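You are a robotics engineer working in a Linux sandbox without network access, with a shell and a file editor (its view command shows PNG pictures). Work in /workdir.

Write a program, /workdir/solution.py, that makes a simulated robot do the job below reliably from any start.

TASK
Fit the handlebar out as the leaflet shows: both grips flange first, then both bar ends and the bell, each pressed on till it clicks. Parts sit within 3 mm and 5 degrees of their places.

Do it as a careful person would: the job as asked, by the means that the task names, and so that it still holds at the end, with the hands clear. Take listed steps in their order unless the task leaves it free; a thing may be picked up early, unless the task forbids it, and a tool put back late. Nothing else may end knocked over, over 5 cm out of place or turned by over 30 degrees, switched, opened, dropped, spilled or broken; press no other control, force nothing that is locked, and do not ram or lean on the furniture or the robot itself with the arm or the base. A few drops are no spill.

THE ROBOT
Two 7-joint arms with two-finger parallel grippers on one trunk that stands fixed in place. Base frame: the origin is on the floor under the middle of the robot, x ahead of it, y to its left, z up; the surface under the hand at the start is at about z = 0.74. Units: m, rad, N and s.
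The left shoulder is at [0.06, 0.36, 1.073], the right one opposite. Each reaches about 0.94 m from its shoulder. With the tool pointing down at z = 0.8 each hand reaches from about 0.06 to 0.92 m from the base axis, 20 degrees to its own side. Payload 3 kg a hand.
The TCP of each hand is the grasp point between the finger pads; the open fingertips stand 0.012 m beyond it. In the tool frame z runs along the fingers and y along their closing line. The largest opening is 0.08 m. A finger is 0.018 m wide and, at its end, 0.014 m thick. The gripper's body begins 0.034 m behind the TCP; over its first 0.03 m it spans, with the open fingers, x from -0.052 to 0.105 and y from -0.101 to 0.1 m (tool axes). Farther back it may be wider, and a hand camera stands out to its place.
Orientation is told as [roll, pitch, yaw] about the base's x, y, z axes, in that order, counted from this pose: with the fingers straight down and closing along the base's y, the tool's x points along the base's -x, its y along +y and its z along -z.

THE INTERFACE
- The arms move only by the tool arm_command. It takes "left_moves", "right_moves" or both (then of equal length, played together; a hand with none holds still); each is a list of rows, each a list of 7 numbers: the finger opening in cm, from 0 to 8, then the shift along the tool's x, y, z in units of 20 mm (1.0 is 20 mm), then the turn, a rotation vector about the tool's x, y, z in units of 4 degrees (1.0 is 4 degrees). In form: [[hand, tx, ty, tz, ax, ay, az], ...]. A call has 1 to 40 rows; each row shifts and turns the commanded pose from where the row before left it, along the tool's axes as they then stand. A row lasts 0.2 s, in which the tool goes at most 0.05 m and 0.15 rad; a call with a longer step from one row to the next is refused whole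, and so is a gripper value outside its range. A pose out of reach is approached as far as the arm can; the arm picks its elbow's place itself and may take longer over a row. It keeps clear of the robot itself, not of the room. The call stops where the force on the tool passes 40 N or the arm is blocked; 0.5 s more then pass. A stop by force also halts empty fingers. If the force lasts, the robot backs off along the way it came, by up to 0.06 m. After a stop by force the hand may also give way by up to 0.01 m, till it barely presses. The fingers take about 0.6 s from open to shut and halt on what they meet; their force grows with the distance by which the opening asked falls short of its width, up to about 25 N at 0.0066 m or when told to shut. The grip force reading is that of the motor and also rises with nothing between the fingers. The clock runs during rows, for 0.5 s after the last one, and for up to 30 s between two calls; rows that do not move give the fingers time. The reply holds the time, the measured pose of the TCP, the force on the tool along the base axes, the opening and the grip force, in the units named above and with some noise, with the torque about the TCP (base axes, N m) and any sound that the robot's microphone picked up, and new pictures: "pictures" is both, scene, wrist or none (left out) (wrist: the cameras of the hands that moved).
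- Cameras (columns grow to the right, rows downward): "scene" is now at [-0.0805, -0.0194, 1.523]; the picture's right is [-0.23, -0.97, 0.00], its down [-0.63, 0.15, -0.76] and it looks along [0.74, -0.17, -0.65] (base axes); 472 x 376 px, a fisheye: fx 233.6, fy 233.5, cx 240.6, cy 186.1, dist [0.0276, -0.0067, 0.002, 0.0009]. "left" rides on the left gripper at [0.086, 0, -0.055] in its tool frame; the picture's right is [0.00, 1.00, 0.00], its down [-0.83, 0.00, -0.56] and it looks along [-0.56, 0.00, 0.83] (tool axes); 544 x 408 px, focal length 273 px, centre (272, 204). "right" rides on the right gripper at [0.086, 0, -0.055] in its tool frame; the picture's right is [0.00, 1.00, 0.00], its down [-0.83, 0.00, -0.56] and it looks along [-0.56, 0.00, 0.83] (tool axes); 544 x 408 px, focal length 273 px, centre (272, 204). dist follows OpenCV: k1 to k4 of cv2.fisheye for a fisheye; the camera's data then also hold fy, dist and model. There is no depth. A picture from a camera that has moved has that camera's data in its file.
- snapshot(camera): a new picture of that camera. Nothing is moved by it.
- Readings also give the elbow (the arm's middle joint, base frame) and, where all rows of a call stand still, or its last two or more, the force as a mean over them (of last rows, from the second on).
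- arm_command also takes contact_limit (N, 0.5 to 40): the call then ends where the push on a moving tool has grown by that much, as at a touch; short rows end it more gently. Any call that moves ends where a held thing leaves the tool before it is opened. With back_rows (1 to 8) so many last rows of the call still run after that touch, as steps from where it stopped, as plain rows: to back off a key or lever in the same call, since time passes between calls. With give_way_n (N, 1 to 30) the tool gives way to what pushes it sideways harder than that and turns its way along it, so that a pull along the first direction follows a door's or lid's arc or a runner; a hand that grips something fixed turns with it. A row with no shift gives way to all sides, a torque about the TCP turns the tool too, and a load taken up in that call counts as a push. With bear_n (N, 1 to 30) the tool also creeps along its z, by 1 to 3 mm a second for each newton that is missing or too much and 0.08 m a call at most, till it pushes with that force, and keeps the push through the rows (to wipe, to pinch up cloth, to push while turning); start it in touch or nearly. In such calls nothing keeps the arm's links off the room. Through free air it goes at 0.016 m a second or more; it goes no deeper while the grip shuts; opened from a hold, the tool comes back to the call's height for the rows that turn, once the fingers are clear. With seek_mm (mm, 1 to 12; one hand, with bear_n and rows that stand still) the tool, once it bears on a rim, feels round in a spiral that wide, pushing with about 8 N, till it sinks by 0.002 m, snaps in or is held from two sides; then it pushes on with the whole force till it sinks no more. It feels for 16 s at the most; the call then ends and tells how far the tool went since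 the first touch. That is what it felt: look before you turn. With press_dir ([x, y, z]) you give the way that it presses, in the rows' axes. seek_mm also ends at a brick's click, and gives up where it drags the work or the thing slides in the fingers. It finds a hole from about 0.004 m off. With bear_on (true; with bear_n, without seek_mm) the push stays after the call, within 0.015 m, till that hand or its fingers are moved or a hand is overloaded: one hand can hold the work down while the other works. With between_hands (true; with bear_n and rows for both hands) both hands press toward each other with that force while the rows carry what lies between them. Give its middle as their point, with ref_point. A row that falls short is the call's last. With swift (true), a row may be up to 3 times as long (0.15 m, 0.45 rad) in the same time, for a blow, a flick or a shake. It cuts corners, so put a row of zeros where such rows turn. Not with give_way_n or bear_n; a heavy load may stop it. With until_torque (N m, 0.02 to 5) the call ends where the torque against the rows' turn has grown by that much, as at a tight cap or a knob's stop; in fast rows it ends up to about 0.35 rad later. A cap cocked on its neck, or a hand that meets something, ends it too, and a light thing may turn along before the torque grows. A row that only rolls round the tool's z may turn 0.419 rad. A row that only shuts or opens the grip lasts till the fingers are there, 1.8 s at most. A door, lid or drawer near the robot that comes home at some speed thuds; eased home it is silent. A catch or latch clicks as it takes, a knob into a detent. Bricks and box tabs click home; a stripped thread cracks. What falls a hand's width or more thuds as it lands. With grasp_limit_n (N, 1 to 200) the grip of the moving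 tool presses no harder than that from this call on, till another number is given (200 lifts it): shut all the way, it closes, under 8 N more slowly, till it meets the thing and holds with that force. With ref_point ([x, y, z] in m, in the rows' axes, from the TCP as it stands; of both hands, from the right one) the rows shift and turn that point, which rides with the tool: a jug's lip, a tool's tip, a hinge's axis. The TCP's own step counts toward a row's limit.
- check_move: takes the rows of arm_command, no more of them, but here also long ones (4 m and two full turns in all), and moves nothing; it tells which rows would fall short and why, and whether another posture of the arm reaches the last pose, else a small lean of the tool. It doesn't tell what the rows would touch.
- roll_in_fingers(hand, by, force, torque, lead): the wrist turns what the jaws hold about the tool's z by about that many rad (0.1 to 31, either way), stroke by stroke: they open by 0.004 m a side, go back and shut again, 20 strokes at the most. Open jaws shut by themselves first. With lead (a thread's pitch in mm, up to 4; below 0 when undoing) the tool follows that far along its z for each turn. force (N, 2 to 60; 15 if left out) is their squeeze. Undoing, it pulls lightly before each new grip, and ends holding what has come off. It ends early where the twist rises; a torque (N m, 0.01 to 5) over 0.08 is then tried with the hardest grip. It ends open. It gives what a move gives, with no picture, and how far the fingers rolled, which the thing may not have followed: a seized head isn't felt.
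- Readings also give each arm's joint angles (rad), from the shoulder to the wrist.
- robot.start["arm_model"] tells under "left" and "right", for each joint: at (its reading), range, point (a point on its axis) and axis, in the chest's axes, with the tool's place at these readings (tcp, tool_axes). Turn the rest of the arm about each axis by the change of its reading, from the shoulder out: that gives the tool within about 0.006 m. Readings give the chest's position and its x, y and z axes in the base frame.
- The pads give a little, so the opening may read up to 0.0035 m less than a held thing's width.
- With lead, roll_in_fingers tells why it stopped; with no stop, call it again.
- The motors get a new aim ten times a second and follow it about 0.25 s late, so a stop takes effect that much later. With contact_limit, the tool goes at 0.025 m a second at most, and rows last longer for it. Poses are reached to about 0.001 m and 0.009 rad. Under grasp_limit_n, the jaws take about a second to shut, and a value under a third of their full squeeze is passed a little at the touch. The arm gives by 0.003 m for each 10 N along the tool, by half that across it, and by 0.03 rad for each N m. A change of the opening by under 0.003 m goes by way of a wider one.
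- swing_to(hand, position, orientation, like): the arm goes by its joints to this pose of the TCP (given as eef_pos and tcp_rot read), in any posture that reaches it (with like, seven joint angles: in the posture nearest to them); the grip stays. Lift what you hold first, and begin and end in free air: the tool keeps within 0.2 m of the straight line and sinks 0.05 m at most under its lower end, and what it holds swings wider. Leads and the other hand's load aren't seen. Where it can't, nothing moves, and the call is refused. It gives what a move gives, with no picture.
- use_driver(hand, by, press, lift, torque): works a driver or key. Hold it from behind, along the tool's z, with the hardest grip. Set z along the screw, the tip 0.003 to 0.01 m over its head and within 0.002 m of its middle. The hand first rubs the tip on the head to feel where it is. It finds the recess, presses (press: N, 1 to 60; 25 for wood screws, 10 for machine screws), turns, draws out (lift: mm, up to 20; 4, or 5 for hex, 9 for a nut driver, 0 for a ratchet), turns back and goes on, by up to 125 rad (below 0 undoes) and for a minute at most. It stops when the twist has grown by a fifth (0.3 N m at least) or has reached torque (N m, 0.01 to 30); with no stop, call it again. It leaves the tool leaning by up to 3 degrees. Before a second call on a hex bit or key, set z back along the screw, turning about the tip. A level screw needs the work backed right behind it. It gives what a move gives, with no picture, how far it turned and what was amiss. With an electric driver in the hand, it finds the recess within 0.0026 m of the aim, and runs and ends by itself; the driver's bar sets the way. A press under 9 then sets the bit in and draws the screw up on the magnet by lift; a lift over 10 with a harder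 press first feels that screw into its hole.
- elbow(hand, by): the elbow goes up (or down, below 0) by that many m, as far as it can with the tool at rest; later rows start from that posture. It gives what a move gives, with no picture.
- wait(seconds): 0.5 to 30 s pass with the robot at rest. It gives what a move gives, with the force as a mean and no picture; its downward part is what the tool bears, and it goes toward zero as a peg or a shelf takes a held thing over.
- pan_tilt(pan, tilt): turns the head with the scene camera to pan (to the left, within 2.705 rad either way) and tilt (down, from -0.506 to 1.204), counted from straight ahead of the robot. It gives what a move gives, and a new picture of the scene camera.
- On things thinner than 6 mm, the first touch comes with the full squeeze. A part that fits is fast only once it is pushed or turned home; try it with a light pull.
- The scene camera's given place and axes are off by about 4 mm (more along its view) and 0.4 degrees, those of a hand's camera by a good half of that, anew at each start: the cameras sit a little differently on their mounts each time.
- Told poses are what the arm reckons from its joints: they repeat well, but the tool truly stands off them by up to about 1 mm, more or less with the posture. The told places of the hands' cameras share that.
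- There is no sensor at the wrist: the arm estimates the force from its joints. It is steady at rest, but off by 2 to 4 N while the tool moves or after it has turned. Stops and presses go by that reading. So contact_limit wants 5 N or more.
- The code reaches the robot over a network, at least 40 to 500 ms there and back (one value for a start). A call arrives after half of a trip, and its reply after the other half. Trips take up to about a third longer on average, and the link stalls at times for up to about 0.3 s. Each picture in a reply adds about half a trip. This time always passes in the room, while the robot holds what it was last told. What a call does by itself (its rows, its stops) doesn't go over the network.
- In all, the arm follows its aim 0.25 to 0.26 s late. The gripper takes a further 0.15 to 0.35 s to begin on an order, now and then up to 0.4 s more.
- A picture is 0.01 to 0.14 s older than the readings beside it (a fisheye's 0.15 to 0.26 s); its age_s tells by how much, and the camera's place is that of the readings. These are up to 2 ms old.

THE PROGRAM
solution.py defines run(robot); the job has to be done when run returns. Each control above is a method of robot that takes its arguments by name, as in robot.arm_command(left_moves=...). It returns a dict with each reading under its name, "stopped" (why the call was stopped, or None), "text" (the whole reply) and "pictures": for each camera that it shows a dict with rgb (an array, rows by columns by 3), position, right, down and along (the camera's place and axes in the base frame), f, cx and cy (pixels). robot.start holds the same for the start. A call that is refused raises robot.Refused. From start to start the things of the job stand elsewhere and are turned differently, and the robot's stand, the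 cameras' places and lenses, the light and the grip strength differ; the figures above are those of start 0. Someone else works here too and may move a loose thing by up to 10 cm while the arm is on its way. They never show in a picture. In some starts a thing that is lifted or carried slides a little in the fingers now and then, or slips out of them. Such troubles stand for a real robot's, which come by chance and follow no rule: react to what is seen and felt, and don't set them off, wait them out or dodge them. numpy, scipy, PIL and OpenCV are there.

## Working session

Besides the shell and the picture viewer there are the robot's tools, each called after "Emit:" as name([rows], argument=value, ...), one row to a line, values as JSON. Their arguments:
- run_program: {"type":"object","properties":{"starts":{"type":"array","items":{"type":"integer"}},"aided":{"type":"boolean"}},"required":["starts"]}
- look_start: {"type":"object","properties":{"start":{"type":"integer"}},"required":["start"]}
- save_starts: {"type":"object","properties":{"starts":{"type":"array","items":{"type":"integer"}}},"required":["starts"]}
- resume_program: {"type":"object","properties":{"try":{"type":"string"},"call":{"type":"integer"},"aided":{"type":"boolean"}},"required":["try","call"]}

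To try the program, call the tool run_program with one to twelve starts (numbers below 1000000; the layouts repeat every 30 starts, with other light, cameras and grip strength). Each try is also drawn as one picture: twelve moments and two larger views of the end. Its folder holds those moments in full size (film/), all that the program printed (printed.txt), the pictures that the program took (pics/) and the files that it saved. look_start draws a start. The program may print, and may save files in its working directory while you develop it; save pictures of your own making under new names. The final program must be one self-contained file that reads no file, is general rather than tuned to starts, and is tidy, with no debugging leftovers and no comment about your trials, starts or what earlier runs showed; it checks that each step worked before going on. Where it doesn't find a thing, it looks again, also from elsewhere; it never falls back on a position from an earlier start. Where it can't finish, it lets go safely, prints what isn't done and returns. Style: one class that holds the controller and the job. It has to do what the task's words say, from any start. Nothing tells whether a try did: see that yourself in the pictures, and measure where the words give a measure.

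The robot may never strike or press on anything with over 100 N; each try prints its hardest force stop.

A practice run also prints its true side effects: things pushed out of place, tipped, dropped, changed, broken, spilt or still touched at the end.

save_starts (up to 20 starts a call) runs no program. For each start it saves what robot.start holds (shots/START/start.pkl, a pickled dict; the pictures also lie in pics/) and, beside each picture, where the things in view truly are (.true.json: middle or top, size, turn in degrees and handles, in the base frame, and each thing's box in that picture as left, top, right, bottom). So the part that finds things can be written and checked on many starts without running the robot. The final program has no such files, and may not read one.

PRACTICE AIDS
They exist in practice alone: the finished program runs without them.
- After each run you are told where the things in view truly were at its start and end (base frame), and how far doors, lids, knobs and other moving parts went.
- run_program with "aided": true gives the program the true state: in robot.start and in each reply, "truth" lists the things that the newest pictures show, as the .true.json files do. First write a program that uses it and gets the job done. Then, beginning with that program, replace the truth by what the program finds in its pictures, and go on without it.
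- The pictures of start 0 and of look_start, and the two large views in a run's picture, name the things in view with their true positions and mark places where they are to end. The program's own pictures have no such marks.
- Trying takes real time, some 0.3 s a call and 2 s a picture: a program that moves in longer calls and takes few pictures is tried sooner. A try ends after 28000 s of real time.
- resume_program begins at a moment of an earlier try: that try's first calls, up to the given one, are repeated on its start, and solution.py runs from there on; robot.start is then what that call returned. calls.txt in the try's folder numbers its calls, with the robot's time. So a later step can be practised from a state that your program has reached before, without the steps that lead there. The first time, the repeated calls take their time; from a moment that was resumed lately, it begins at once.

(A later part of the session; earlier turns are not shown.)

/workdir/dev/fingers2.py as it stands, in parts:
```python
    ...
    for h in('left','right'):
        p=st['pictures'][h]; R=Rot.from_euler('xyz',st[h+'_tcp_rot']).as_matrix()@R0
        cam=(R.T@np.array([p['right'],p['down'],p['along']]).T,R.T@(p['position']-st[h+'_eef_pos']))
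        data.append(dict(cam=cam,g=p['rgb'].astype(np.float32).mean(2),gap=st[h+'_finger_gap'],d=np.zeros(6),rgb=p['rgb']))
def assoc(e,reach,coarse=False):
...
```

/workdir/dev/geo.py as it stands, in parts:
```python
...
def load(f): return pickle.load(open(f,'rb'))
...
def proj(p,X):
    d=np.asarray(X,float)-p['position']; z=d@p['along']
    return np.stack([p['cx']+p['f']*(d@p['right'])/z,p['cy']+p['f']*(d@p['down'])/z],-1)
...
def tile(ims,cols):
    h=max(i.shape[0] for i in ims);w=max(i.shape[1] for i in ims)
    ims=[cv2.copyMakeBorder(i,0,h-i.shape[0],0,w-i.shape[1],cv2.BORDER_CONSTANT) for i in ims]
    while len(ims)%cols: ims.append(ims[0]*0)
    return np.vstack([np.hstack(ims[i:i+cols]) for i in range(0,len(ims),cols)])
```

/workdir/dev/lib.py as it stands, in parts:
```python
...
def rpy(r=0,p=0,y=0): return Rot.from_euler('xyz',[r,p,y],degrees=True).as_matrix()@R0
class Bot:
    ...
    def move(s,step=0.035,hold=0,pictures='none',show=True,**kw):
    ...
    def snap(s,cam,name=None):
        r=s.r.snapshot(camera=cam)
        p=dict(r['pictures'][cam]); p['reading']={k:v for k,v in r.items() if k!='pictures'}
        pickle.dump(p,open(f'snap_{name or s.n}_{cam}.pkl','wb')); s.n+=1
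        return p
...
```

View /workdir/tmp/a.png

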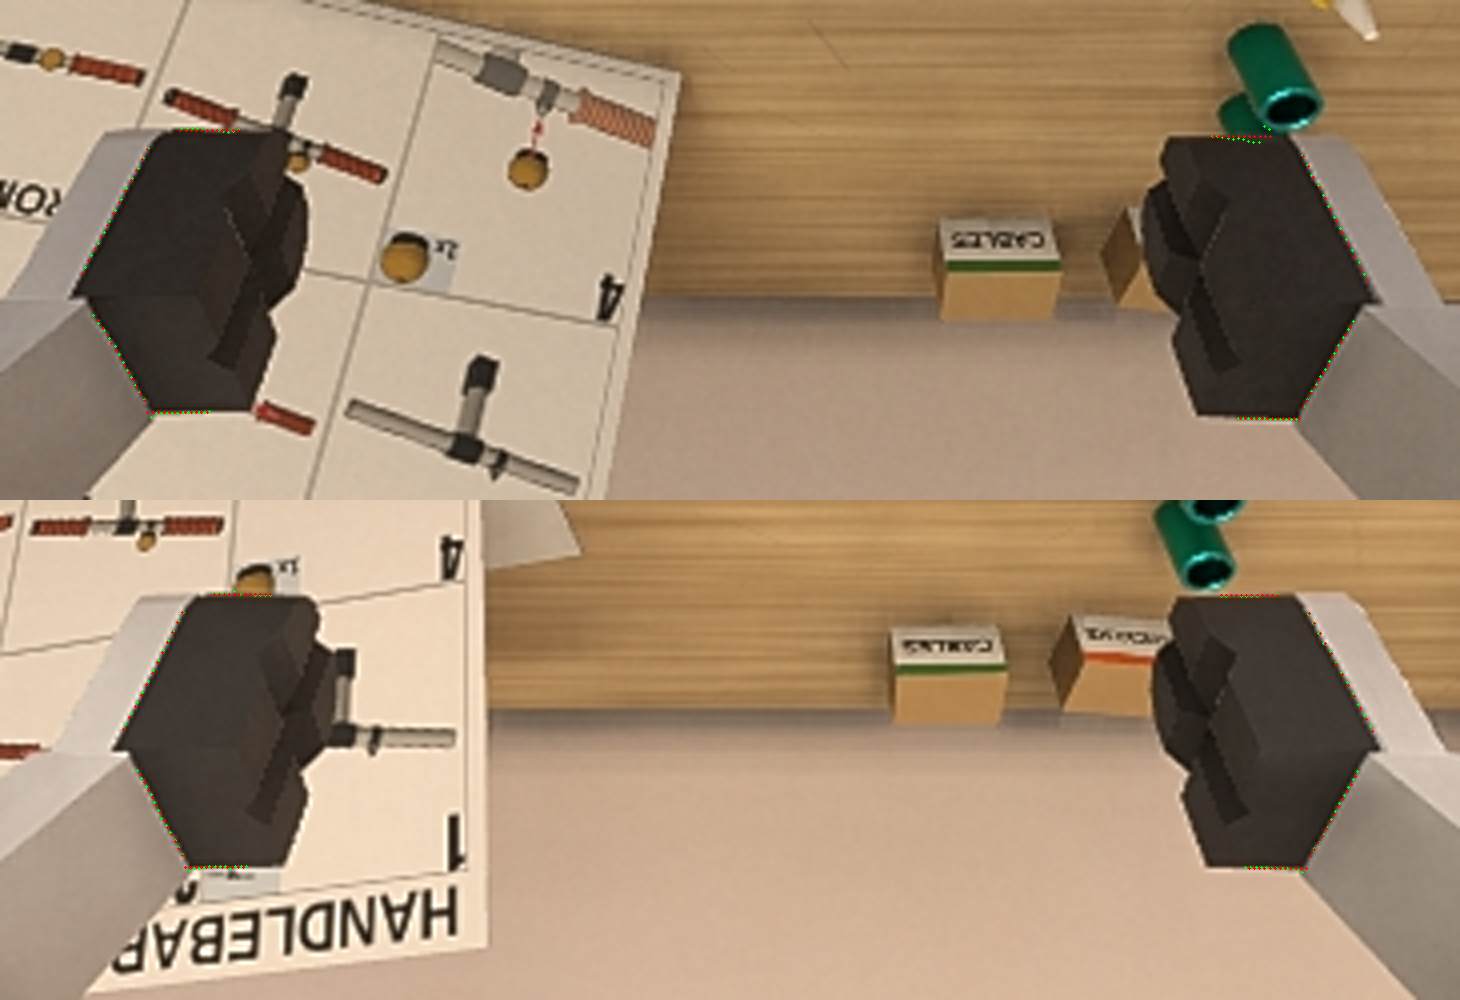

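```bash
cd /workdir; cat > dev/core.py <<'EOF'
from types import SimpleNamespace as Record
import cv2
import numpy as np
from scipy.spatial.transform import Rotation

MM = 0.001
X, Y, Z = np.eye(3)
DOWN = np.diag([-1.0, 1.0, -1.0])

def unit(v):
    return v / np.maximum(np.linalg.norm(v, axis=-1, keepdims=True), 1e-12)

def turn(vector):
    return Rotation.from_rotvec(vector).as_matrix()

def frame(axis, hint=Z):
    """A rotation whose z is axis and whose x is as near to hint as can be."""
    z = unit(axis)
    x = hint - z * (hint @ z)
    x = unit(x if np.linalg.norm(x) > 0.1 else X - z * z[0])
    return np.column_stack([x, np.cross(z, x), z])

def pose(p, R):
    return Record(p=np.array(p, float), R=np.array(R, float))

def lathe(profile, rims, origin=(0, 0, 0), axis=Z, limbs=True):
    return Record(profile=np.array(profile, float) * MM, rims=np.array(rims, float).reshape(-1, 2) * MM,
                  origin=np.array(origin, float) * MM, axis=np.array(axis, float), limbs=limbs)

def cones(model, at):
    rows = []
    for piece in model:
        o, a = at.p + at.R @ piece.origin, at.R @ piece.axis
        for (s0, r0), (s1, r1) in zip(piece.profile[:-1], piece.profile[1:]):
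            if s1 > s0:
                rows.append([*(o + s0 * a), *a, s1 - s0, r0, r1])
    return np.array(rows).reshape(-1, 9)

def hidden(points, eye, solids, margin=0.15 * MM):
    base, axis, length, r0, r1 = solids[:, :3], solids[:, 3:6], *solids[:, 6:].T
    q, d = points[:, None] - base, (eye - points)[:, None]
    s, ds = (q * axis).sum(2), (d * axis).sum(2)
    ds = np.where(abs(ds) < 1e-9, 1e-9, ds)
    ends = np.sort([-s / ds, (length - s) / ds], axis=0)
    t0 = np.maximum(ends[0], 3 * margin / np.linalg.norm(d, axis=2))
    t1 = np.minimum(ends[1], 1)
    slope = (r1 - r0) / length
    r, dr = r0 - margin + slope * s, slope * ds
    a = (d * d).sum(2) - ds ** 2 - dr ** 2
    b = (q * d).sum(2) - s * ds - r * dr
    c = (q * q).sum(2) - s ** 2 - r ** 2
    tm = np.clip(-b / np.maximum(a, 1e-12), t0, t1)
    least = np.min([(a * t + 2 * b) * t + c for t in (t0, t1, tm)], axis=0)
    return ((t1 > t0) & (least < 0)).any(1)

def outline(model, at, eye, step):
    """Points on the rims and limbs of a model, with their tangents and outward directions."""
    found = []
    for k, piece in enumerate(model):
        o, F = at.p + at.R @ piece.origin, frame(at.R @ piece.axis)
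        e = F.T @ (eye - o)
        for j, (s, r) in enumerate(piece.rims):
            angle = np.linspace(0, 2 * np.pi, max(8, int(2 * np.pi * r / step)), endpoint=False)
            out = np.column_stack([np.cos(angle), np.sin(angle), 0 * angle])
            found.append((o + (r * out + s * Z) @ F.T, np.cross(Z, out) @ F.T, out @ F.T, 0*angle+100*k+j))
        for j, ((s0, r0), (s1, r1)) in enumerate(zip(piece.profile[:-1], piece.profile[1:])):
            if s1 <= s0 or not piece.limbs:
                continue
            slope = (r1 - r0) / (s1 - s0)
            cosine = (r0 + slope * (e[2] - s0)) / max(np.hypot(e[0], e[1]), 1e-9)
            if abs(cosine) >= 1:
                continue
            n = max(1, round(np.hypot(s1 - s0, r1 - r0) / step))
            t = ((np.arange(n) + 0.5) / n)[:, None]
            for sign in (-1, 1):
                angle = np.arctan2(e[1], e[0]) + sign * np.arccos(cosine)
                out = np.array([np.cos(angle), np.sin(angle), 0])
                a, b = r0 * out + s0 * Z, r1 * out + s1 * Z
                found.append((o + (a + t * (b - a)) @ F.T, np.tile(F @ unit(b - a), (n, 1)),
                              np.tile(F @ unit(out - slope * Z), (n, 1)), np.zeros(n)+100*k+50+j))
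    return [np.concatenate(column) for column in zip(*found)]

def project(view, points):
    q = (points - view.eye) @ view.axes
    return view.centre + view.f * q[..., :2] / np.maximum(q[..., 2:], 1e-3)

def sight(view, pixel):
    flat = (np.asarray(pixel, float) - view.centre) / view.f
    return unit(np.concatenate([flat, np.ones_like(flat[..., :1])], -1) @ view.axes.T)

def sample(image, pixels):
    pixels = pixels.astype(np.float32)
    return cv2.remap(image, pixels[..., 0], pixels[..., 1], cv2.INTER_LINEAR, borderMode=cv2.BORDER_REPLICATE)

def normals(view, points, tangents, outward):
    pixels = project(view, points)
    n = unit((project(view, points + 1e-4 * tangents) - pixels)[:, ::-1] * [1, -1])
    flip = ((project(view, points + 1e-4 * outward) - pixels) * n).sum(1) < 0
    return pixels, np.where(flip[:, None], -n, n)

def nearest_edges(image, pixels, n, reach):
    """Along each normal, the offset in pixels to the best colour edge within reach, and its contrast."""
    offsets = np.arange(-reach - 1.5, reach + 1.6, 0.5)
    line = pixels[:, None] + offsets[None, :, None] * n[:, None]
    beside = (n[:, ::-1] * [1, -1])[:, None]
    profile = sum(sample(image, line + k * beside) for k in (-1, 0, 1)).reshape(len(n), len(offsets), -1) / 3
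    step = np.sqrt(((profile[:, 4:] - profile[:, :-4]) ** 2).mean(2))
    offsets = offsets[3:-3]
    left, middle, right = step[:, :-2], step[:, 1:-1], step[:, 2:]
    merit = np.sqrt(middle) * ((middle >= left) & (middle > right)) * np.exp(-0.5 * (offsets / reach) ** 2)
    best = np.arange(len(n)), merit.argmax(1)
    shift = 0.25 * (right[best] - left[best]) / np.maximum(2 * middle[best] - left[best] - right[best], 1e-6)
    return offsets[best[1]] + np.clip(shift, -0.25, 0.25), middle[best] * (merit[best] > 0)

def pad_edges(gap):
    rows = []
    for side in (-1, 1):
        back, shank = side * (gap / 2 / MM + 9.44), side * (gap / 2 / MM + 8.15)
        rows += [((8.5, back, -3.8), (8.5, back, 7.5), (0, side, 0)),
                 ((5.5, shank, -5.8), (-6.5, shank, -5.8), (0, side, 0)),
                 ((8.5, back - 2 * side, 9.5), (8.5, back - 7 * side, 9.5), (0, 0, 1)),
                 ((-8.5, back - side, -5.8), (-8.5, back - 6 * side, -5.8), (-1, 0, 0))]
    a, b, out = np.repeat(np.array(rows), 12, axis=0).transpose(1, 0, 2)
    t = np.tile(np.linspace(0, 1, 12), len(rows))[:, None]
    return (a + t * (b - a)) * MM, unit(b - a), out

def finger_cones(tool, gap):
    rows = []
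    for side in (-1, 1):
        y = gap / 2 / MM
        for a, b, r in (((0, y - 1, 1.5), (0, y + 17, 1.5), 13), ((0, y + 11, -4), (0, y + 26, -30), 13),
                        ((0, y + 8, -36), (0, y + 40, -36), 16)):
            a, b = (tool.p + tool.R @ (np.array(v) * [MM, side * MM, MM]) for v in (a, b))
            rows.append([*a, *unit(b - a), np.linalg.norm(b - a), r * MM, r * MM])
    return np.array(rows)

def jacobian(view, points, n, about):
    q = (points - view.eye) @ view.axes
    g = np.column_stack([n, -(n * q[:, :2]).sum(1) / q[:, 2]]) * view.f / q[:, 2:] @ view.axes.T
    return np.hstack([g, np.cross(points - about, g)])

def robust_step(J, miss, weight, prior, drift, scale):
    step = np.zeros(6)
    for shrink in (4, 2, 1.4, 1, 1):
        w = weight / (1 + ((miss - J @ step) / (scale * shrink)) ** 2) ** 2 / scale ** 2
        step = np.linalg.solve(J.T * w @ J + prior, J.T @ (w * miss) - prior @ drift)
    return step

def calibrate(view, tool, gap):
    points, tangents, out = (v @ tool.R.T for v in pad_edges(gap))
    points = points + tool.p
    pixels, n = normals(view, points, tangents, out)
    shifts = np.mgrid[-30:31, -30:31].reshape(2, -1, 1).transpose(1, 2, 0)
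    shade = np.log(view.image.mean(2) + 10)
    for half in np.split(np.arange(len(points)), 2):
        moved = pixels[half] + shifts
        contrast = sample(shade, moved + 2 * n[half]) - sample(shade, moved - 2 * n[half])
        pixels[half] += shifts[np.clip(contrast, -1, 0.6).mean(1).argmax()]
    prior = np.diag(np.repeat([2.5 * MM, 0.004], 3) ** -2.0)
    drift = np.zeros(6)
    for reach in (3, 3, 2, 1.5):
        offset, contrast = nearest_edges(view.image, pixels, n, reach)
        miss = ((pixels - project(view, points)) * n).sum(1) + offset
        weight = np.clip(contrast / 30, 0, 1)
        step = robust_step(-jacobian(view, points, n, view.eye), miss, weight / 4, prior, drift, max(0.4, 0.5 * np.median(abs(miss))))
        drift += step
        view.eye, view.axes = view.eye + step[:3], turn(step[3:]) @ view.axes
        pixels, n = normals(view, points, tangents, out)
    return drift, np.mean(abs(miss) < 0.8)

def matches(model, at, view, reach, others=None):
    distance = np.linalg.norm(at.p - view.eye)
    points, tangents, out, ids = outline(model, at, view.eye, np.clip(3 * distance / view.f, MM, 3 * MM))
    pixels, n = normals(view, points, tangents, out)
    size = np.array(view.image.shape[1::-1])
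    keep = ((pixels > 3) & (pixels < size - 4)).all(1)
    solids = np.vstack([cones(model, at), view.blocks])
    keep[keep] = ~hidden(points[keep], view.eye, solids)
    points, pixels, n = points[keep], pixels[keep], n[keep]
    if not len(points):
        return points, n, np.zeros(0), np.zeros(0), ids[keep]
    return (points, n, *nearest_edges(view.image, pixels, n, reach), ids[keep])

def refine(model, guess, views, reaches=(8, 6, 4, 3, 2, 1.5, 1.5), spread=(0.02, 0.5)):
    at, drift = pose(guess.p, guess.R), np.zeros(6)
    prior = np.diag(np.repeat(spread, 6 // len(spread)) ** -2.0)
    for reach in reaches:
        found = [matches(model, at, view, reach) for view in views]
        J = np.vstack([jacobian(view, f[0], f[1], at.p) for view, f in zip(views, found)])
        miss, contrast = (np.concatenate([f[k] for f in found]) for k in (2, 3))
        step = robust_step(J, miss, np.clip(contrast / 12, 0, 1) ** 2 / 4, prior, drift, max(0.5, reach / 3))
        drift += step
        at = pose(at.p + step[:3], turn(step[3:]) @ at.R)
    at.count = len(miss)
    at.score = np.mean((abs(miss - J @ step) < 0.8) * np.clip(contrast / 6, 0, 1)) if len(miss) else 0.0
    return at
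EOF
cat > dev/dv.py <<'EOF'
import sys; sys.path.insert(0,'/workdir/dev')
from core import *
from geo import load,tile
np.set_printoptions(precision=2,suppress=True,linewidth=200)
def rawview(p):
    return Record(image=p['rgb'].astype(np.float32),eye=np.array(p['position']),axes=np.array([p['right'],p['down'],p['along']]).T,f=p['f'],centre=np.array([p['cx'],p['cy']])-.5,blocks=np.zeros((0,9)))
def toolof(st,h): return pose(st[h+'_eef_pos'],Rotation.from_euler('xyz',st[h+'_tcp_rot']).as_matrix()@DOWN)
def mount(start,h):
    st=load(f'/workdir/shots/{start}/start.pkl'); v=rawview(st['pictures'][h]); e,a=v.eye,v.axes; t=toolof(st,h)
    d,q=calibrate(v,t,st[h+'_finger_gap'])
    return Record(de=a.T@(v.eye-e),dR=a.T@v.axes,tp=a.T@(t.p-e),tR=a.T@t.R,q=q,d=d)
def mkview(p,m,gap):
    v=rawview(p); v.tool=pose(v.eye+v.axes@m.tp,v.axes@m.tR); v.eye=v.eye+v.axes@m.de; v.axes=v.axes@m.dR; v.blocks=finger_cones(v.tool,gap); return v
def draw(model,at,v,s=4,pad=15,gam=.7,reach=1.5,maxw=760):
    P,n,off,con,ids=matches(model,at,v,reach)[:5]; uv=project(v,P)
    lo=np.maximum(uv.min(0)-pad,0).astype(int); hi=(uv.max(0)+pad).astype(int)
    im=(255*(v.image[lo[1]:hi[1],lo[0]:hi[0],::-1]/255)**gam).astype(np.uint8); s=min(s,maxw/max(im.shape[:2]))
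    im=cv2.resize(im,None,fx=s,fy=s,interpolation=cv2.INTER_CUBIC)
    for q,o,c in zip((uv-lo+.5)*s,off,con): cv2.circle(im,tuple(q.astype(int)),1,(0,255,0) if abs(o)<.8 and c>4 else (255,0,255),-1)
    return im
def report(model,at,views,reach=2.5):
    from collections import defaultdict
    for v in views:
        P,n,off,con,ids=matches(model,at,v,reach); k=((P-v.eye)@v.axes)[:,2]/v.f*1000
        print('  ',' '.join(f"{int(i)}:{np.median((off*k)[(ids==i)&(con>5)]):+.2f}({((ids==i)&(con>5)).sum()})" for i in np.unique(ids) if ((ids==i)&(con>5)).sum()>3))
EOF
cat > dev/t1.py <<'EOF'
from dv import *
M=[mount(s,h) for s in range(30) for h in('left','right')]
print(np.array([m.q for m in M])); A=np.array([m.d for m in M])*1000; print(A.mean(0),A.std(0))
mL,mR=M[0],M[1]
V=lambda f,g=.08:mkview(load('runs/'+f+'.pkl'),mL if f.endswith('left') else mR,g)
GRIP=[lathe([(-60,16),(56,16),(56,20),(60,20)],[(-60,16),(-60,11.5),(56,20),(60,20),(60,12.5)])]
vs=[V('004_start0/snap_grip_left'),V('004_start0/snap_bar_left'),V('005_start0/snap_pre_left',.06),V('004_start0/snap_bell_left')]
at=refine(GRIP,pose([.486,.15,.775],frame(-Y)),vs); print(at.p*1000,at.R[:,2]*1000,at.score); report(GRIP,at,vs)
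ims=[draw(GRIP,at,v) for v in vs]
cv2.imwrite('tmp/a.png',tile(ims,2))
EOF
PYTHONPATH=dev python3 dev/t1.py
```

```text
Traceback (most recent call last):
  File "/workdir/dev/t1.py", line 1, in <module>
    from dv import *
  File "/workdir/dev/dv.py", line 2, in <module>
    from core import *
  File "/workdir/dev/core.py", line 2, in <module>
    import cv2
ModuleNotFoundError: No module named 'cv2'
```

View /workdir/tmp/a.png

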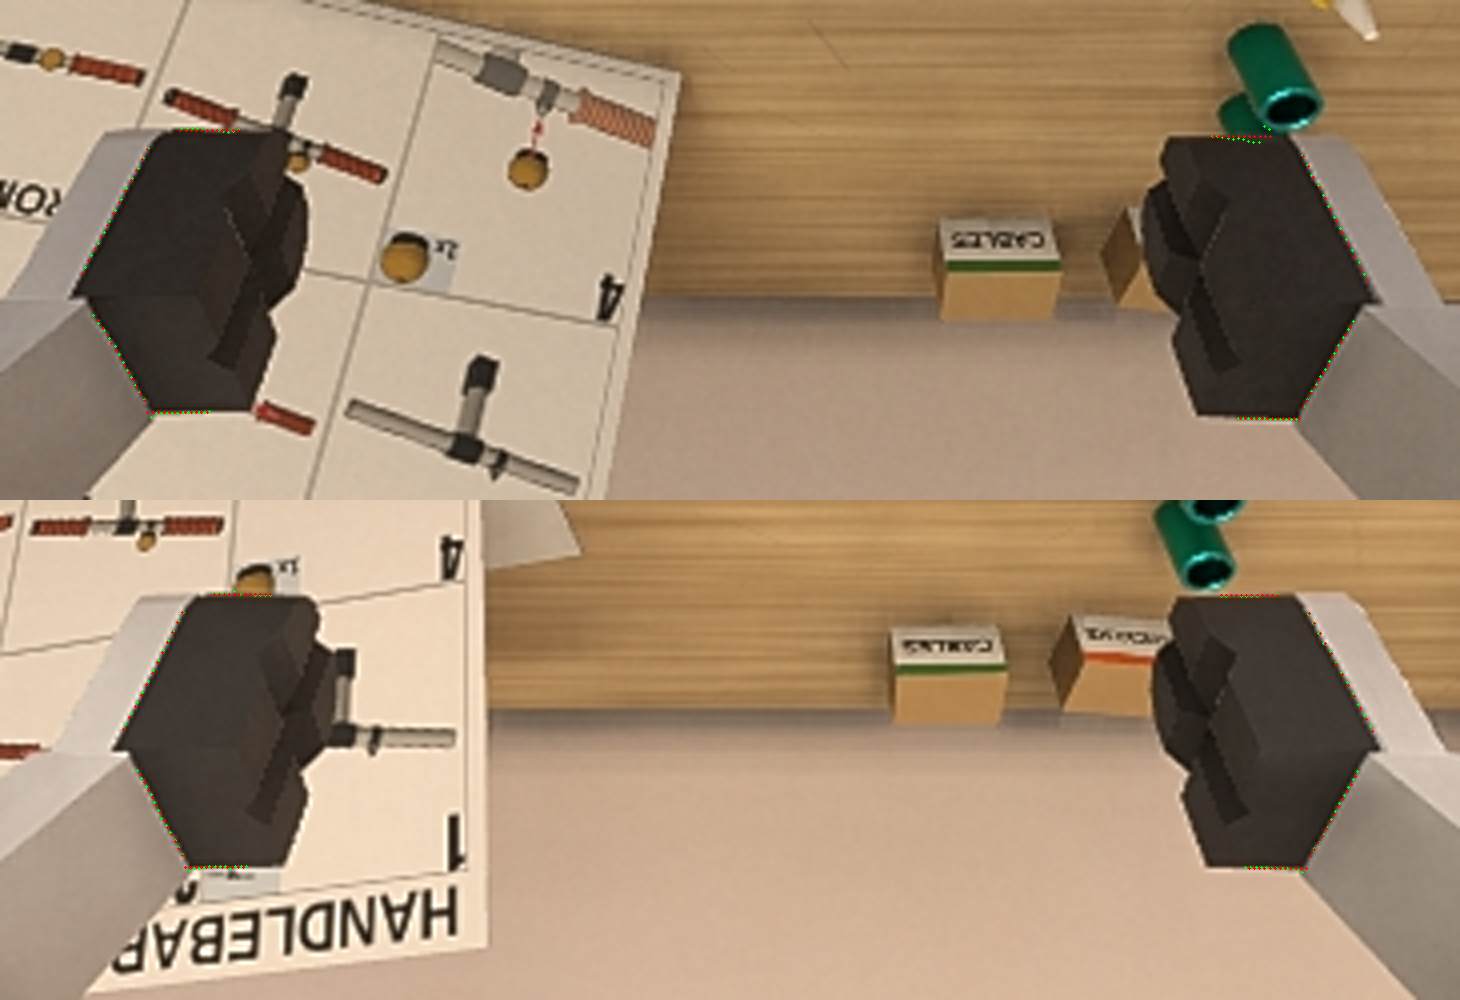

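```bash
cd /workdir; time python3 dev/t1.py
```

```text
[0.99 0.98 1.   0.94 0.99 1.   0.94 0.97 0.99 0.98 0.98 0.98 1.   0.99 1.   0.98 1.   0.99 1.   1.   0.99 0.99 0.99 1.   0.99 0.92 1.   1.   0.99 0.93 0.93 0.99 0.95 0.95 0.98 0.99 0.99 0.94 0.97
 0.98 0.96 0.95 1.   0.99 1.   0.99 0.98 1.   0.95 0.99 0.99 0.98 1.   1.   0.99 0.98 0.93 0.91 1.   0.88]
[0.01 0.09 0.02 0.11 0.23 0.07] [1.9  1.16 2.6  2.22 0.77 1.49]
[486.76 147.7  775.27] [  -3.53 -999.99   -1.97] 0.6984686
   0:+0.03(53) 1:-0.31(38) 2:-0.00(45) 3:-0.14(33) 50:-0.21(124) 52:-0.16(4)
   0:-0.07(34) 1:-0.37(25) 2:-0.22(30) 3:-0.50(22) 50:-0.27(82)
   0:-0.13(68) 1:-0.01(61) 2:-0.12(12) 50:-0.02(178)
   2:+1.07(10) 3:-0.18(24) 4:+0.14(25) 50:-0.05(34) 52:-0.88(4)
real	0m1.435s
user	0m1.331s
sys	0m0.304s
```

View /workdir/tmp/a.png

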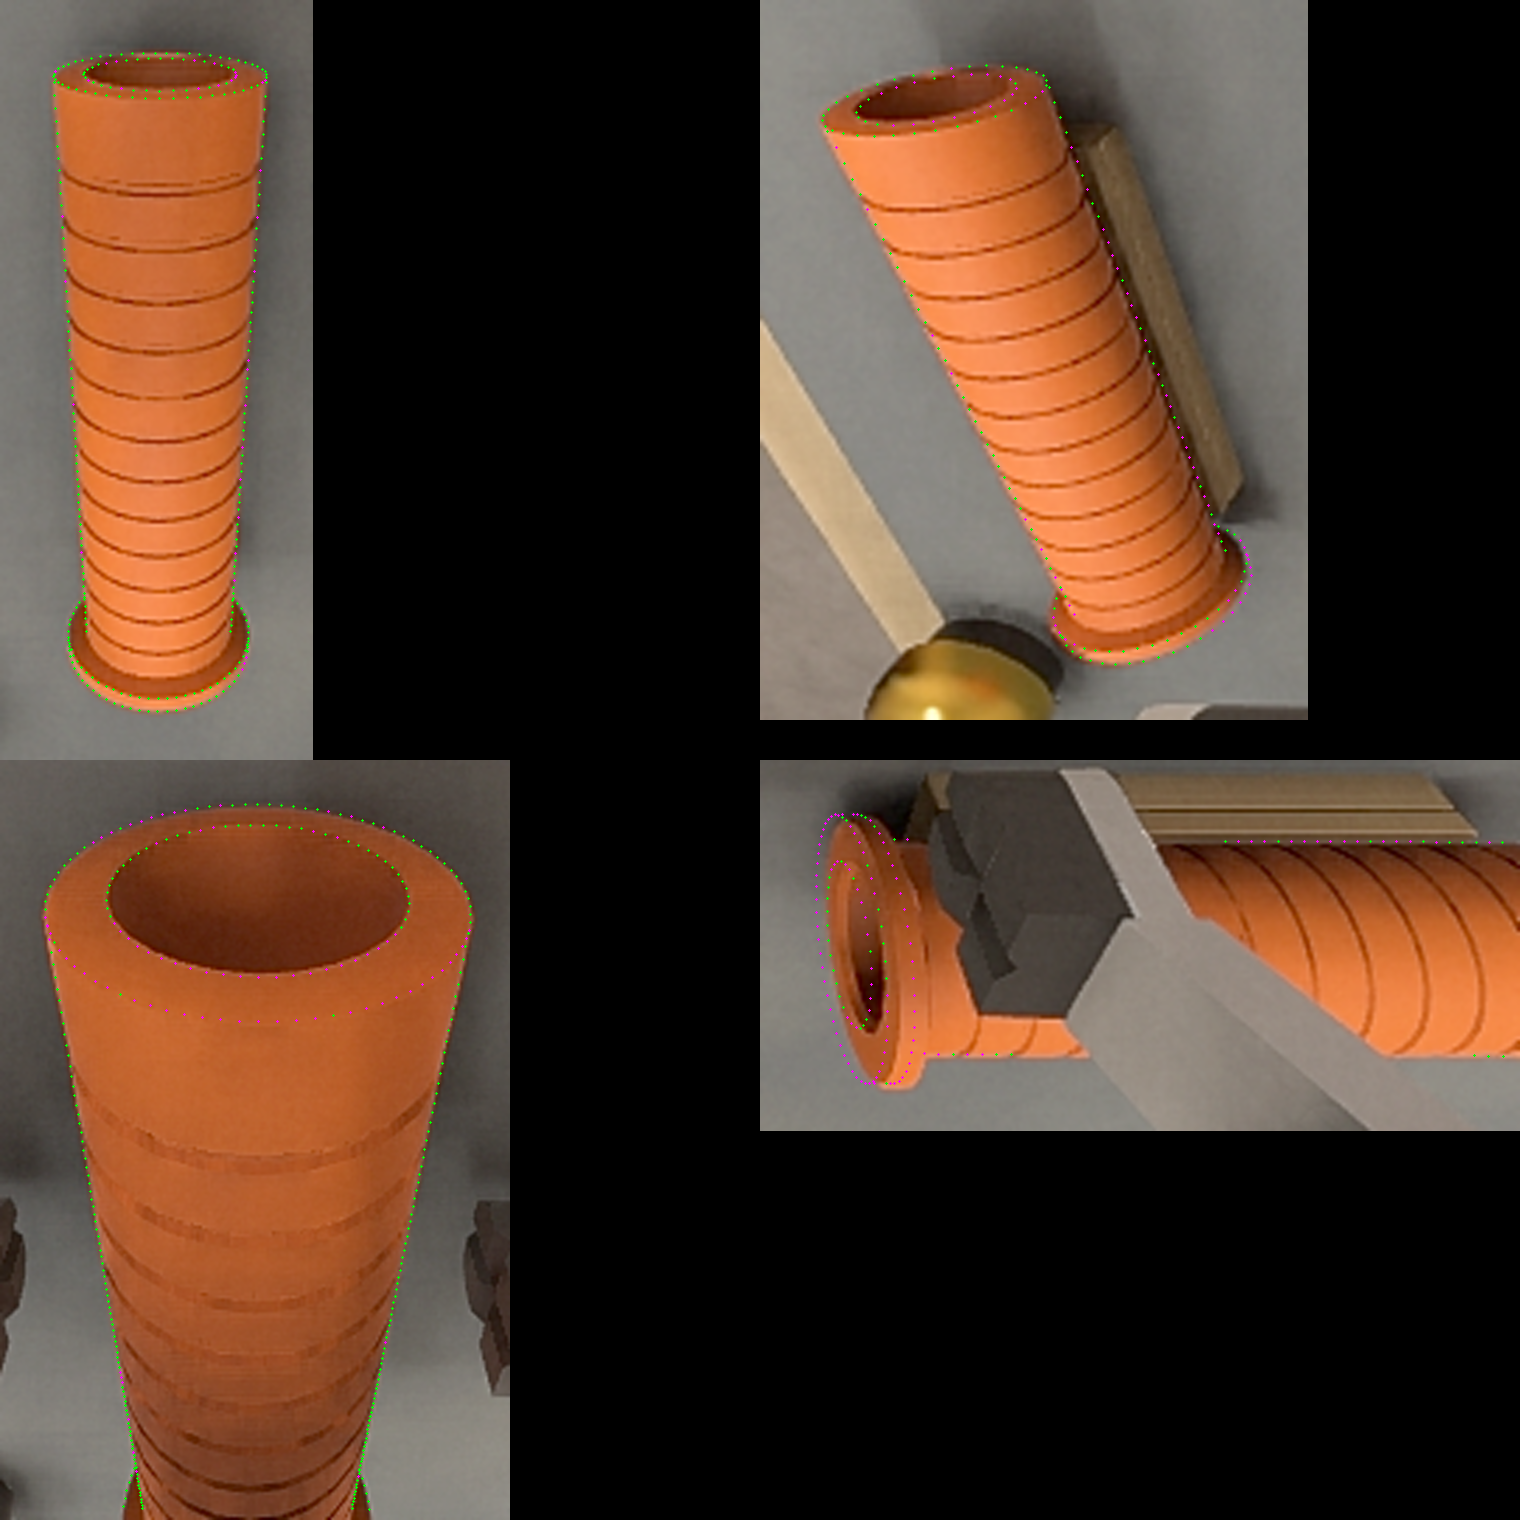

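```bash
cd /workdir; python3 - <<'EOF'
s=open('dev/lib.py').read()
s+='''
    def shoot(s,name,**tg):
        r=s.move(pictures='wrist',hold=1,show=False,**tg)
        for h in tg:
            p=dict(r['pictures'][h]); p['reading']={k:v for k,v in r.items() if k not in('pictures','text')}
            pickle.dump(p,open(f'snap_{name}_{h}.pkl','wb'))
'''
open('dev/lib.py','w').write(s)
EOF
cat > dev/e4.py <<'EOF'
def run(robot):
    b=Bot(robot)
    T={t['name']:t['centre'] for t in robot.start['truth']}
    X,Y,_=T['silver handlebar']; B=np.array(T['brass bell'])
    def both(name,dx,dy,z,r,p,y):
        b.shoot(name,left=([X+dx,Y+dy,z],rpy(r,p,y),8),right=([X+dx,Y-dy,z],rpy(-r,p,-y),8))
    both('far',-0.14,0.2,0.98,0,0,0)
    both('g0',-0.14,0.17,0.83,0,0,0)
    both('g1',-0.16,0.17,0.83,0,0,45)
    both('g2',-0.17,0.19,0.84,0,0,80)
    both('g3',-0.18,0.19,0.86,0,-15,0)
    both('g4',-0.15,0.17,0.83,0,0,-45)
    both('g5',-0.14,0.17,0.83,0,0,-90)
    both('g6',-0.17,0.22,0.83,0,0,-90)
    both('g7',-0.14,0.20,0.85,0,0,-130)
    both('p0',-0.14,0.32,0.81,0,0,-90)
    both('p1',-0.14,0.32,0.80,0,0,-45)
    both('p2',-0.13,0.32,0.80,0,0,0)
    both('p3',-0.15,0.32,0.81,0,0,70)
    both('b0',-0.1,0.25,0.95,0,0,0)
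    both('b1',0,0.18,0.92,0,0,0)
    both('b2',0,0.2,0.92,0,0,-45)
    both('b3',0,0.2,0.91,0,0,-90)
    both('b4',-0.04,0.19,0.915,0,0,-90)
    both('b5',0.04,0.19,0.915,0,0,-90)
    both('b6',0,0.225,0.885,0,0,-90)
    both('b7',0,0.2,0.97,0,0,-90)
    b.move(right=([0.45,-0.4,1.05],rpy()),show=False)
    for i,(dx,dy,z,p,y) in enumerate([(0,0.05,0.94,0,-90),(-0.03,0.05,0.935,0,-90),(0,0.055,0.93,0,-45),(0,0.055,0.93,0,0),(-0.02,0.055,0.915,-25,0),(0,0.03,0.94,0,50)]):
        b.shoot(f'n{i}',left=([X+dx,Y+dy,z],rpy(0,p,y)))
    b.move(left=(B+[0,0,0.2],rpy()),show=False)
    for i,(d,p,y) in enumerate([((0,0,0.06),0,0),((0,0,0.03),0,0),((0,0,0.0),0,0),((0,0,0.04),0,-45),((0,0,0.04),0,-90)]):
        b.shoot(f'l{i}',left=(B+d,rpy(0,p,y)))
    b.move(left=(B+[0,0,0.1],rpy()),show=False)
    # the other hand, seen from several sides
    b.move(left=([0.45,0.12,1.1],rpy(0,0,0)),show=False)
    b.shoot('hand0',right=([0.45,-0.22,1.15],rpy(56,0,0)@Rot.from_euler('z',-90,degrees=True).as_matrix()))
    b.move(left=([0.45,0.12,1.1],rpy(0,0,-90)),show=False)
    b.snap('right','hand1')
EOF
cat dev/lib.py dev/e4.py > solution.py
```

```text
(no output)
```

Emit:
run_program(starts=[0,3,13], aided=true)

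```text
start 0: the program ran to its end; ended at 83 s after 39 calls; force stops 0; side effects: none; picture: runs/007_start0/film.png
truly, at the start (base frame, m): orange handlebar grip middle [0.486, 0.15, 0.775], turned -80.0 degrees; black bar end middle [0.486, 0.298, 0.775], turned -90.0 degrees; orange handlebar grip middle [0.486, -0.19, 0.775], turned -100.0 degrees; black bar end middle [0.486, -0.337, 0.775], turned -90.0 degrees; brass bell middle [0.417, 0.04, 0.768], turned 69.0 degrees; silver handlebar middle [0.626, -0.02, 0.828], turned -90.0 degrees; handlebar kit board middle [0.566, -0.02, 0.766], turned -90.0 degrees
truly, at the end (base frame, m): orange handlebar grip middle [0.486, 0.15, 0.775], turned -80.0 degrees; black bar end middle [0.486, 0.298, 0.775], turned -90.0 degrees; orange handlebar grip middle [0.486, -0.19, 0.775], turned -100.0 degrees; black bar end middle [0.486, -0.337, 0.775], turned -90.0 degrees; brass bell middle [0.417, 0.04, 0.768], turned 69.0 degrees; silver handlebar middle [0.626, -0.02, 0.828], turned -90.0 degrees; handlebar kit board middle [0.566, -0.02, 0.766], turned -90.0 degrees

start 3: the program ran to its end; ended at 85 s after 39 calls; force stops 0; side effects: none; picture: runs/007_start3/film.png
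truly, at the start (base frame, m): orange handlebar grip middle [0.586, 0.2, 0.775], turned -79.0 degrees; black bar end middle [0.586, 0.347, 0.775], turned -90.0 degrees; orange handlebar grip middle [0.586, -0.14, 0.775], turned -101.0 degrees; black bar end middle [0.586, -0.287, 0.775], turned -90.0 degrees; brass bell middle [0.534, 0.058, 0.768], turned -41.0 degrees; silver handlebar middle [0.726, 0.03, 0.828], turned -90.0 degrees
truly, at the end (base frame, m): orange handlebar grip middle [0.586, 0.2, 0.775], turned -79.0 degrees; black bar end middle [0.586, 0.347, 0.775], turned -90.0 degrees; orange handlebar grip middle [0.586, -0.14, 0.775], turned -101.0 degrees; black bar end middle [0.586, -0.287, 0.775], turned -90.0 degrees; brass bell middle [0.534, 0.058, 0.768], turned -41.0 degrees; silver handlebar middle [0.726, 0.03, 0.828], turned -90.0 degrees; handlebar kit board middle [0.666, 0.03, 0.766], turned -90.0 degrees

start 13: the program ran to its end; ended at 88 s after 39 calls; force stops 0; side effects: none; picture: runs/007_start13/film.png
truly, at the start (base frame, m): orange handlebar grip middle [0.586, 0.1, 0.775], turned -78.0 degrees; black bar end middle [0.586, 0.248, 0.775], turned -90.0 degrees; orange handlebar grip middle [0.586, -0.24, 0.775], turned -101.0 degrees; black bar end middle [0.586, -0.387, 0.775], turned -90.0 degrees; brass bell middle [0.548, 0.192, 0.768], turned -1.0 degrees; silver handlebar middle [0.726, -0.07, 0.828], turned -90.0 degrees
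truly, at the end (base frame, m): orange handlebar grip middle [0.586, 0.1, 0.775], turned 79.0 degrees; black bar end middle [0.587, 0.247, 0.775], turned -90.0 degrees; orange handlebar grip middle [0.586, -0.24, 0.775], turned 101.0 degrees; black bar end middle [0.586, -0.387, 0.775], turned -90.0 degrees; brass bell middle [0.548, 0.192, 0.768], turned -1.0 degrees; silver handlebar middle [0.726, -0.07, 0.828], turned -90.0 degrees
```

```bash
cd /workdir; cat > dev/t2.py <<'EOF'
from dv import *
import json
from scipy.optimize import least_squares
GRIP=[lathe([(-60,16),(56,16),(56,20),(60,20)],[(-60,16),(-60,11.5),(56,20),(60,20)])]
for start in (0,3,13):
  for h,sg in(('left',1),('right',-1)):
    m=mount(start,h)
    ps=[load(f'runs/007_start{start}/snap_g{i}_{h}.pkl') for i in range(8)]+[load(f'runs/007_start{start}/snap_far_{h}.pkl')]
    c=[t['centre'] for t in ps[0]['reading']['truth'] if 'grip' in t['name']]; c=max(c,key=lambda c:sg*c[1])
    vs=[mkview(p,m,.08) for p in ps]
    one=[refine(GRIP,pose(c,frame(-sg*Y)),[v],spread=(.005,.02)) for v in vs]
    print(start,h,'single-view errors',' '.join(str(np.round((a.p-c)*1000,1)) for a in one))
    obs=[]
    for a,v in zip(one,vs):
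        P,n,off,con,ids=matches(GRIP,a,v,1.5); k=con>6
        obs.append(((P[k]-a.p)@a.R,n[k],(project(v,P)+off[:,None]*n)[k],ids[k],a.R))
    def res(x,free):
        out=[]
        for (L,n,tg,ids,Ra),v in zip(obs,vs):
            L=L.copy(); r=np.hypot(L[:,0],L[:,1]); L[:,:2]*=(1+(x[14]*((ids==50)|(ids==0))+x[15]*(ids==1)+x[16]*((ids==2)|(ids==3)|(ids==52)))/r)[:,None]
            A=turn(x[3:6])@(-sg*Y); F=turn(np.cross(Ra[:,2],A))@Ra
            P=c+x[:3]+L@F.T
            q=(P-v.eye-v.tool.R@x[6:9])@(v.axes@turn(x[9:12])); q=q[:,:2]/q[:,2:]
            uv=v.centre+v.f*(1+x[12]*free)*q*(1+free*x[13]*(q**2).sum(1))[:,None]
            out.append(((uv-tg)*n).sum(1))
        return np.r_[np.concatenate(out),x*1.0]
    for free in(0,1):
        r=least_squares(res,np.zeros(17),args=(free,),loss='soft_l1',f_scale=.3,x_scale=1e-3); x=r.x*1000
        dtcp=x[6:9]+np.cross(vs[0].tool.R.T@vs[0].axes@x[9:12],[-.086,0,.055])
        print('    obj',x[:3],'cam',x[6:9],x[9:12],'at tcp',dtcp,'f,k',x[12:14],'dr',x[14:],'rms %.2f'%np.sqrt(np.mean(r.fun**2)))
EOF
python3 dev/t2.py
```

```text
0 left single-view errors [ 0.9 -0.9  0.2] [ 0.7 -0.3  0. ] [-0.3 -0.4  0.2] [ 1.4 -1.4 -0.1] [ 1.7 -1.5 -0.4] [ 1.1 -2.4 -0.5] [ 1.1 -3.   0.1] [-0.1 -3.1 -0.1] [ 1.2 -1.1 -1.2]
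    obj [ 0.19 -1.46 -1.45] cam [ 0.6  -0.89  1.73] [1.51 1.12 1.29] at tcp [ 0.69 -0.84  1.86] f,k [-0.  0.] dr [-0.16 -0.29 -0.11] rms 0.53
    obj [ 0.19 -1.46 -1.42] cam [ 0.67 -0.9   1.57] [1.59 1.18 1.17] at tcp [ 0.76 -0.83  1.7 ] f,k [1.02 0.59] dr [-0.16 -0.29 -0.11] rms 0.53
0 right single-view errors [ 0.4  0.5 -0.6] [-0.1 -0.1 -0.9] [-0.8  0.1 -0.6] [ 0.8  0.5 -0.7] [ 0.9  1.1 -0.4] [ 0.3  2.  -0.5] [ 0.6  2.9 -0.8] [-0.6  2.2 -0.9] [ 0.   0.6 -1.9]
    obj [-0.46  1.07 -0.49] cam [1.2  0.48 0.69] [-4.19  1.71 -1.24] at tcp [0.97 0.69 0.33] f,k [-0.  0.] dr [-0.17 -0.27 -0.08] rms 0.50
    obj [-0.46  1.07 -0.46] cam [1.23 0.49 0.59] [-4.08  1.64 -1.04] at tcp [1.   0.69 0.24] f,k [ 1.02 -1.59] dr [-0.18 -0.27 -0.08] rms 0.50
3 left single-view errors [ 0.9 -0.8 -0.8] [ 0.4 -0.7 -0.8] [ 0.4 -1.  -1.2] [ 1.1 -0.9 -1. ] [ 1.3 -1.3 -1. ] [ 0.9 -2.  -0.5] [ 1.4 -2.6 -1.5] [ 0.7 -2.4 -0.6] [ 0.7 -1.2 -1.6]
    obj [ 0.35 -1.5  -1.25] cam [ 0.63 -0.12  0.98] [-2.35 -2.97  3.57] at tcp [ 0.5  -0.55  0.78] f,k [0. 0.] dr [-0.1  -0.43 -0.21] rms 0.50
    obj [ 0.33 -1.49 -1.36] cam [ 0.54 -0.07  1.37] [-2.74 -3.34  4.24] at tcp [ 0.39 -0.55  1.14] f,k [-3.21  4.59] dr [-0.09 -0.43 -0.19] rms 0.50
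3 right single-view errors [ 1.3 -0.5 -1. ] [ 1.7 -1.4 -1.5] [-0.  -1.5 -1. ] [ 2.  -0.3 -0.8] [ 1.1  0.9 -0.9] [-0.1  1.6 -0.8] [ 0.3  2.2 -1.1] [-1.   1.8 -0.7] [ 1.3  0.  -2. ]
    obj [-0.25  0.04  0.26] cam [ 1.44 -0.29 -0.73] [-0.26  3.57 -0.75] at tcp [ 1.42  0.08 -0.75] f,k [ 0. -0.] dr [-0.17 -0.34 -0.09] rms 0.54
    obj [-0.23  0.01  0.29] cam [ 1.63 -0.29 -1.11] [-0.07  3.46 -0.45] at tcp [ 1.63  0.06 -1.11] f,k [1.95 4.45] dr [-0.17 -0.34 -0.11] rms 0.54
13 left single-view errors [ 1.  -0.5 -0.2] [0.7 1.1 0. ] [-0.1  1.8 -0.5] [ 1.8 -0.6  0. ] [ 0.8 -1.6 -0.5] [-1.5 -1.9 -0.1] [-1.  -3.  -0.3] [-2.8 -1.9  0.1] [ 1.4 -0.6 -1. ]
    obj [-1.08 -0.07  1.12] cam [ 1.39  0.56 -0.98] [ 3.44 -1.76  0.25] at tcp [ 1.58  0.39 -0.68] f,k [ 0. -0.] dr [-0.2  -0.44 -0.29] rms 0.52
    obj [-1.09 -0.05  1.03] cam [ 1.33  0.62 -0.64] [ 2.97 -2.09  1.04] at tcp [ 1.49  0.38 -0.38] f,k [-3.68  8.77] dr [-0.18 -0.43 -0.28] rms 0.51
13 right single-view errors [ 1.   0.8 -0.7] [ 2.   0.  -1.4] [ 1.3 -0.3 -0.7] [ 1.8  0.9 -1. ] [ 0.9  1.3 -1.2] [-0.   1.  -0.5] [ 0.4  1.6 -1. ] [-0.5  0.9 -0.5] [ 1.7  1.5 -1.9]
    obj [ 0.4   0.36 -1.29] cam [ 0.37 -0.79  0.68] [ 2.12  2.06 -3.91] at tcp [ 0.49 -0.44  0.86] f,k [0. 0.] dr [-0.15 -0.35 -0.15] rms 0.52
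    obj [ 0.41  0.34 -1.28] cam [ 0.64 -0.8   0.15] [ 2.44  2.01 -3.63] at tcp [ 0.77 -0.46  0.36] f,k [3.47 3.84] dr [-0.15 -0.34 -0.17] rms 0.52
```

```bash
cd /workdir; sed -i 's/return (a + t \* (b - a)) \* MM, unit(b - a), out/return (a + t * (b - a) + 0.6 * X) * MM, unit(b - a), out/' dev/core.py; cat > dev/models.py <<'EOF'
from core import *
GRIP=[lathe([(-60,15.9),(56,15.9),(56,19.9),(60,19.9)],[(-60,15.9),(-60,11.2),(56,19.9),(60,19.9),(60,12.8)])]
PLUG=[lathe([(-13,13.5),(-11,15.5),(0,15.5),(0,8.5),(16,8.5),(18,6.8)],[(-13,13.5),(-11,15.5),(0,15.5),(16,8.5),(18,6.8)])]
BELL=[lathe([(0,15),(8,15),(8,19),(12,20),(17,19.5),(22,17),(26,13),(29,8),(30.5,3),(32,3)],[(0,15),(8,19),(32,3)])]
BAR=[lathe([(-210,11),(210,11)],[(-210,11),(-210,9),(210,11),(210,9)],axis=Y),
     lathe([(-90,14),(-86,14)],[(-90,14),(-86,14),(-90,11),(-86,11)],axis=Y),
     lathe([(86,14),(90,14)],[(90,14),(86,14),(90,11),(86,11)],axis=Y),
     lathe([(-25,17),(25,17)],[(-25,17),(25,17),(-25,11),(25,11)],axis=Y),
     lathe([(47,13),(63,13)],[(47,13),(63,13),(47,11),(63,11)],axis=Y),
     lathe([(8,8.5),(17,8.5),(17,4),(25,4)],[(17,8.5),(25,4),(17,4)],origin=(0,55,0)),
     lathe([(-85,14),(-12,14)],[])]
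EOF
cat > dev/t3.py <<'EOF'
from dv import *
from models import *
start=0;h='left';sg=1
m=mount(start,h)
V=lambda n,g=.08:mkview(load(f'runs/007_start{start}/snap_{n}_{h}.pkl'),m,g)
ims=[]
vs=[V(f'p{i}') for i in range(4)]
for v in vs[:4]:
    a=refine(PLUG,pose([.486,.300,.7755],frame(-Y)),[v],spread=(.003,.02)); print(a.p*1000,a.R[:,2]*1000,a.score); report(PLUG,a,[v]); ims.append(draw(PLUG,a,v,s=5,gam=.5,maxw=500))
vs=[V(f'l{i}') for i in range(5)]
for v in vs[1:]:
    a=refine(BELL,pose([.417,.04,.752],frame(Z)),[v],spread=(.001,.002)); print(a.p*1000,a.R[:,2]*1000,a.score); report(BELL,a,[v],4); ims.append(draw(BELL,a,v,s=5,maxw=500))
cv2.imwrite('tmp/a.png',tile(ims,3))
EOF
python3 dev/t3.py
```

```text
[486.85 299.75 777.13] [  -3.98 -999.99    3.13] 0.87259775
   0:+0.05(62) 1:+0.02(50) 2:-0.06(31) 3:+0.06(19) 50:+0.23(4) 51:-0.04(16)
[485.66 300.58 777.01] [  -4.42 -999.99    3.11] 0.886694
   0:+0.05(60) 1:+0.01(40) 2:-0.03(36) 3:+0.10(22) 4:-0.13(10) 50:+0.03(4) 51:-0.04(18) 53:-0.06(10) 54:+0.10(4)
[485.19 299.81 776.59] [   2.55 -999.99    2.1 ] 0.83533895
   0:-0.08(33) 1:+0.02(37) 2:-0.03(37) 3:+0.38(19) 4:-0.10(18) 50:-0.45(4) 51:+0.20(18) 53:+0.05(26) 54:+0.03(4)
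[484.71 297.92 777.13] [  -4.05 -999.99    2.53] 0.87006634
   1:-0.02(35) 2:+0.01(57) 3:+0.03(23) 4:+0.19(27) 51:-0.16(16) 53:+0.30(24) 54:+0.09(4)
[417.64  39.47 752.47] [   0.05    0.01 1000.  ] 0.41951784
   0:-1.23(15) 1:+0.05(32) 2:+0.03(12) 52:+0.54(6) 53:-0.46(6) 54:+1.62(7) 55:+1.10(4)
[418.1   39.68 753.27] [   0.12    0.02 1000.  ] 0.39425772
   0:-0.63(7) 1:+0.06(41) 2:+0.40(15) 52:-0.20(6) 53:+0.40(8) 54:+0.28(8) 55:+0.30(6) 56:+0.69(8)
[417.74  39.19 752.88] [   0.07   -0.04 1000.  ] 0.5
   0:-1.00(17) 1:+0.11(29) 2:-0.24(12) 52:+0.89(6) 53:+0.17(6) 54:+1.11(8) 55:+0.98(5)
[417.77  38.52 752.9 ] [   0.11   -0.14 1000.  ] 0.64007586
   0:-1.20(17) 1:-0.01(29) 2:+0.08(12) 52:+0.37(6) 53:+0.14(6) 54:+1.19(8) 55:-0.09(8)
```

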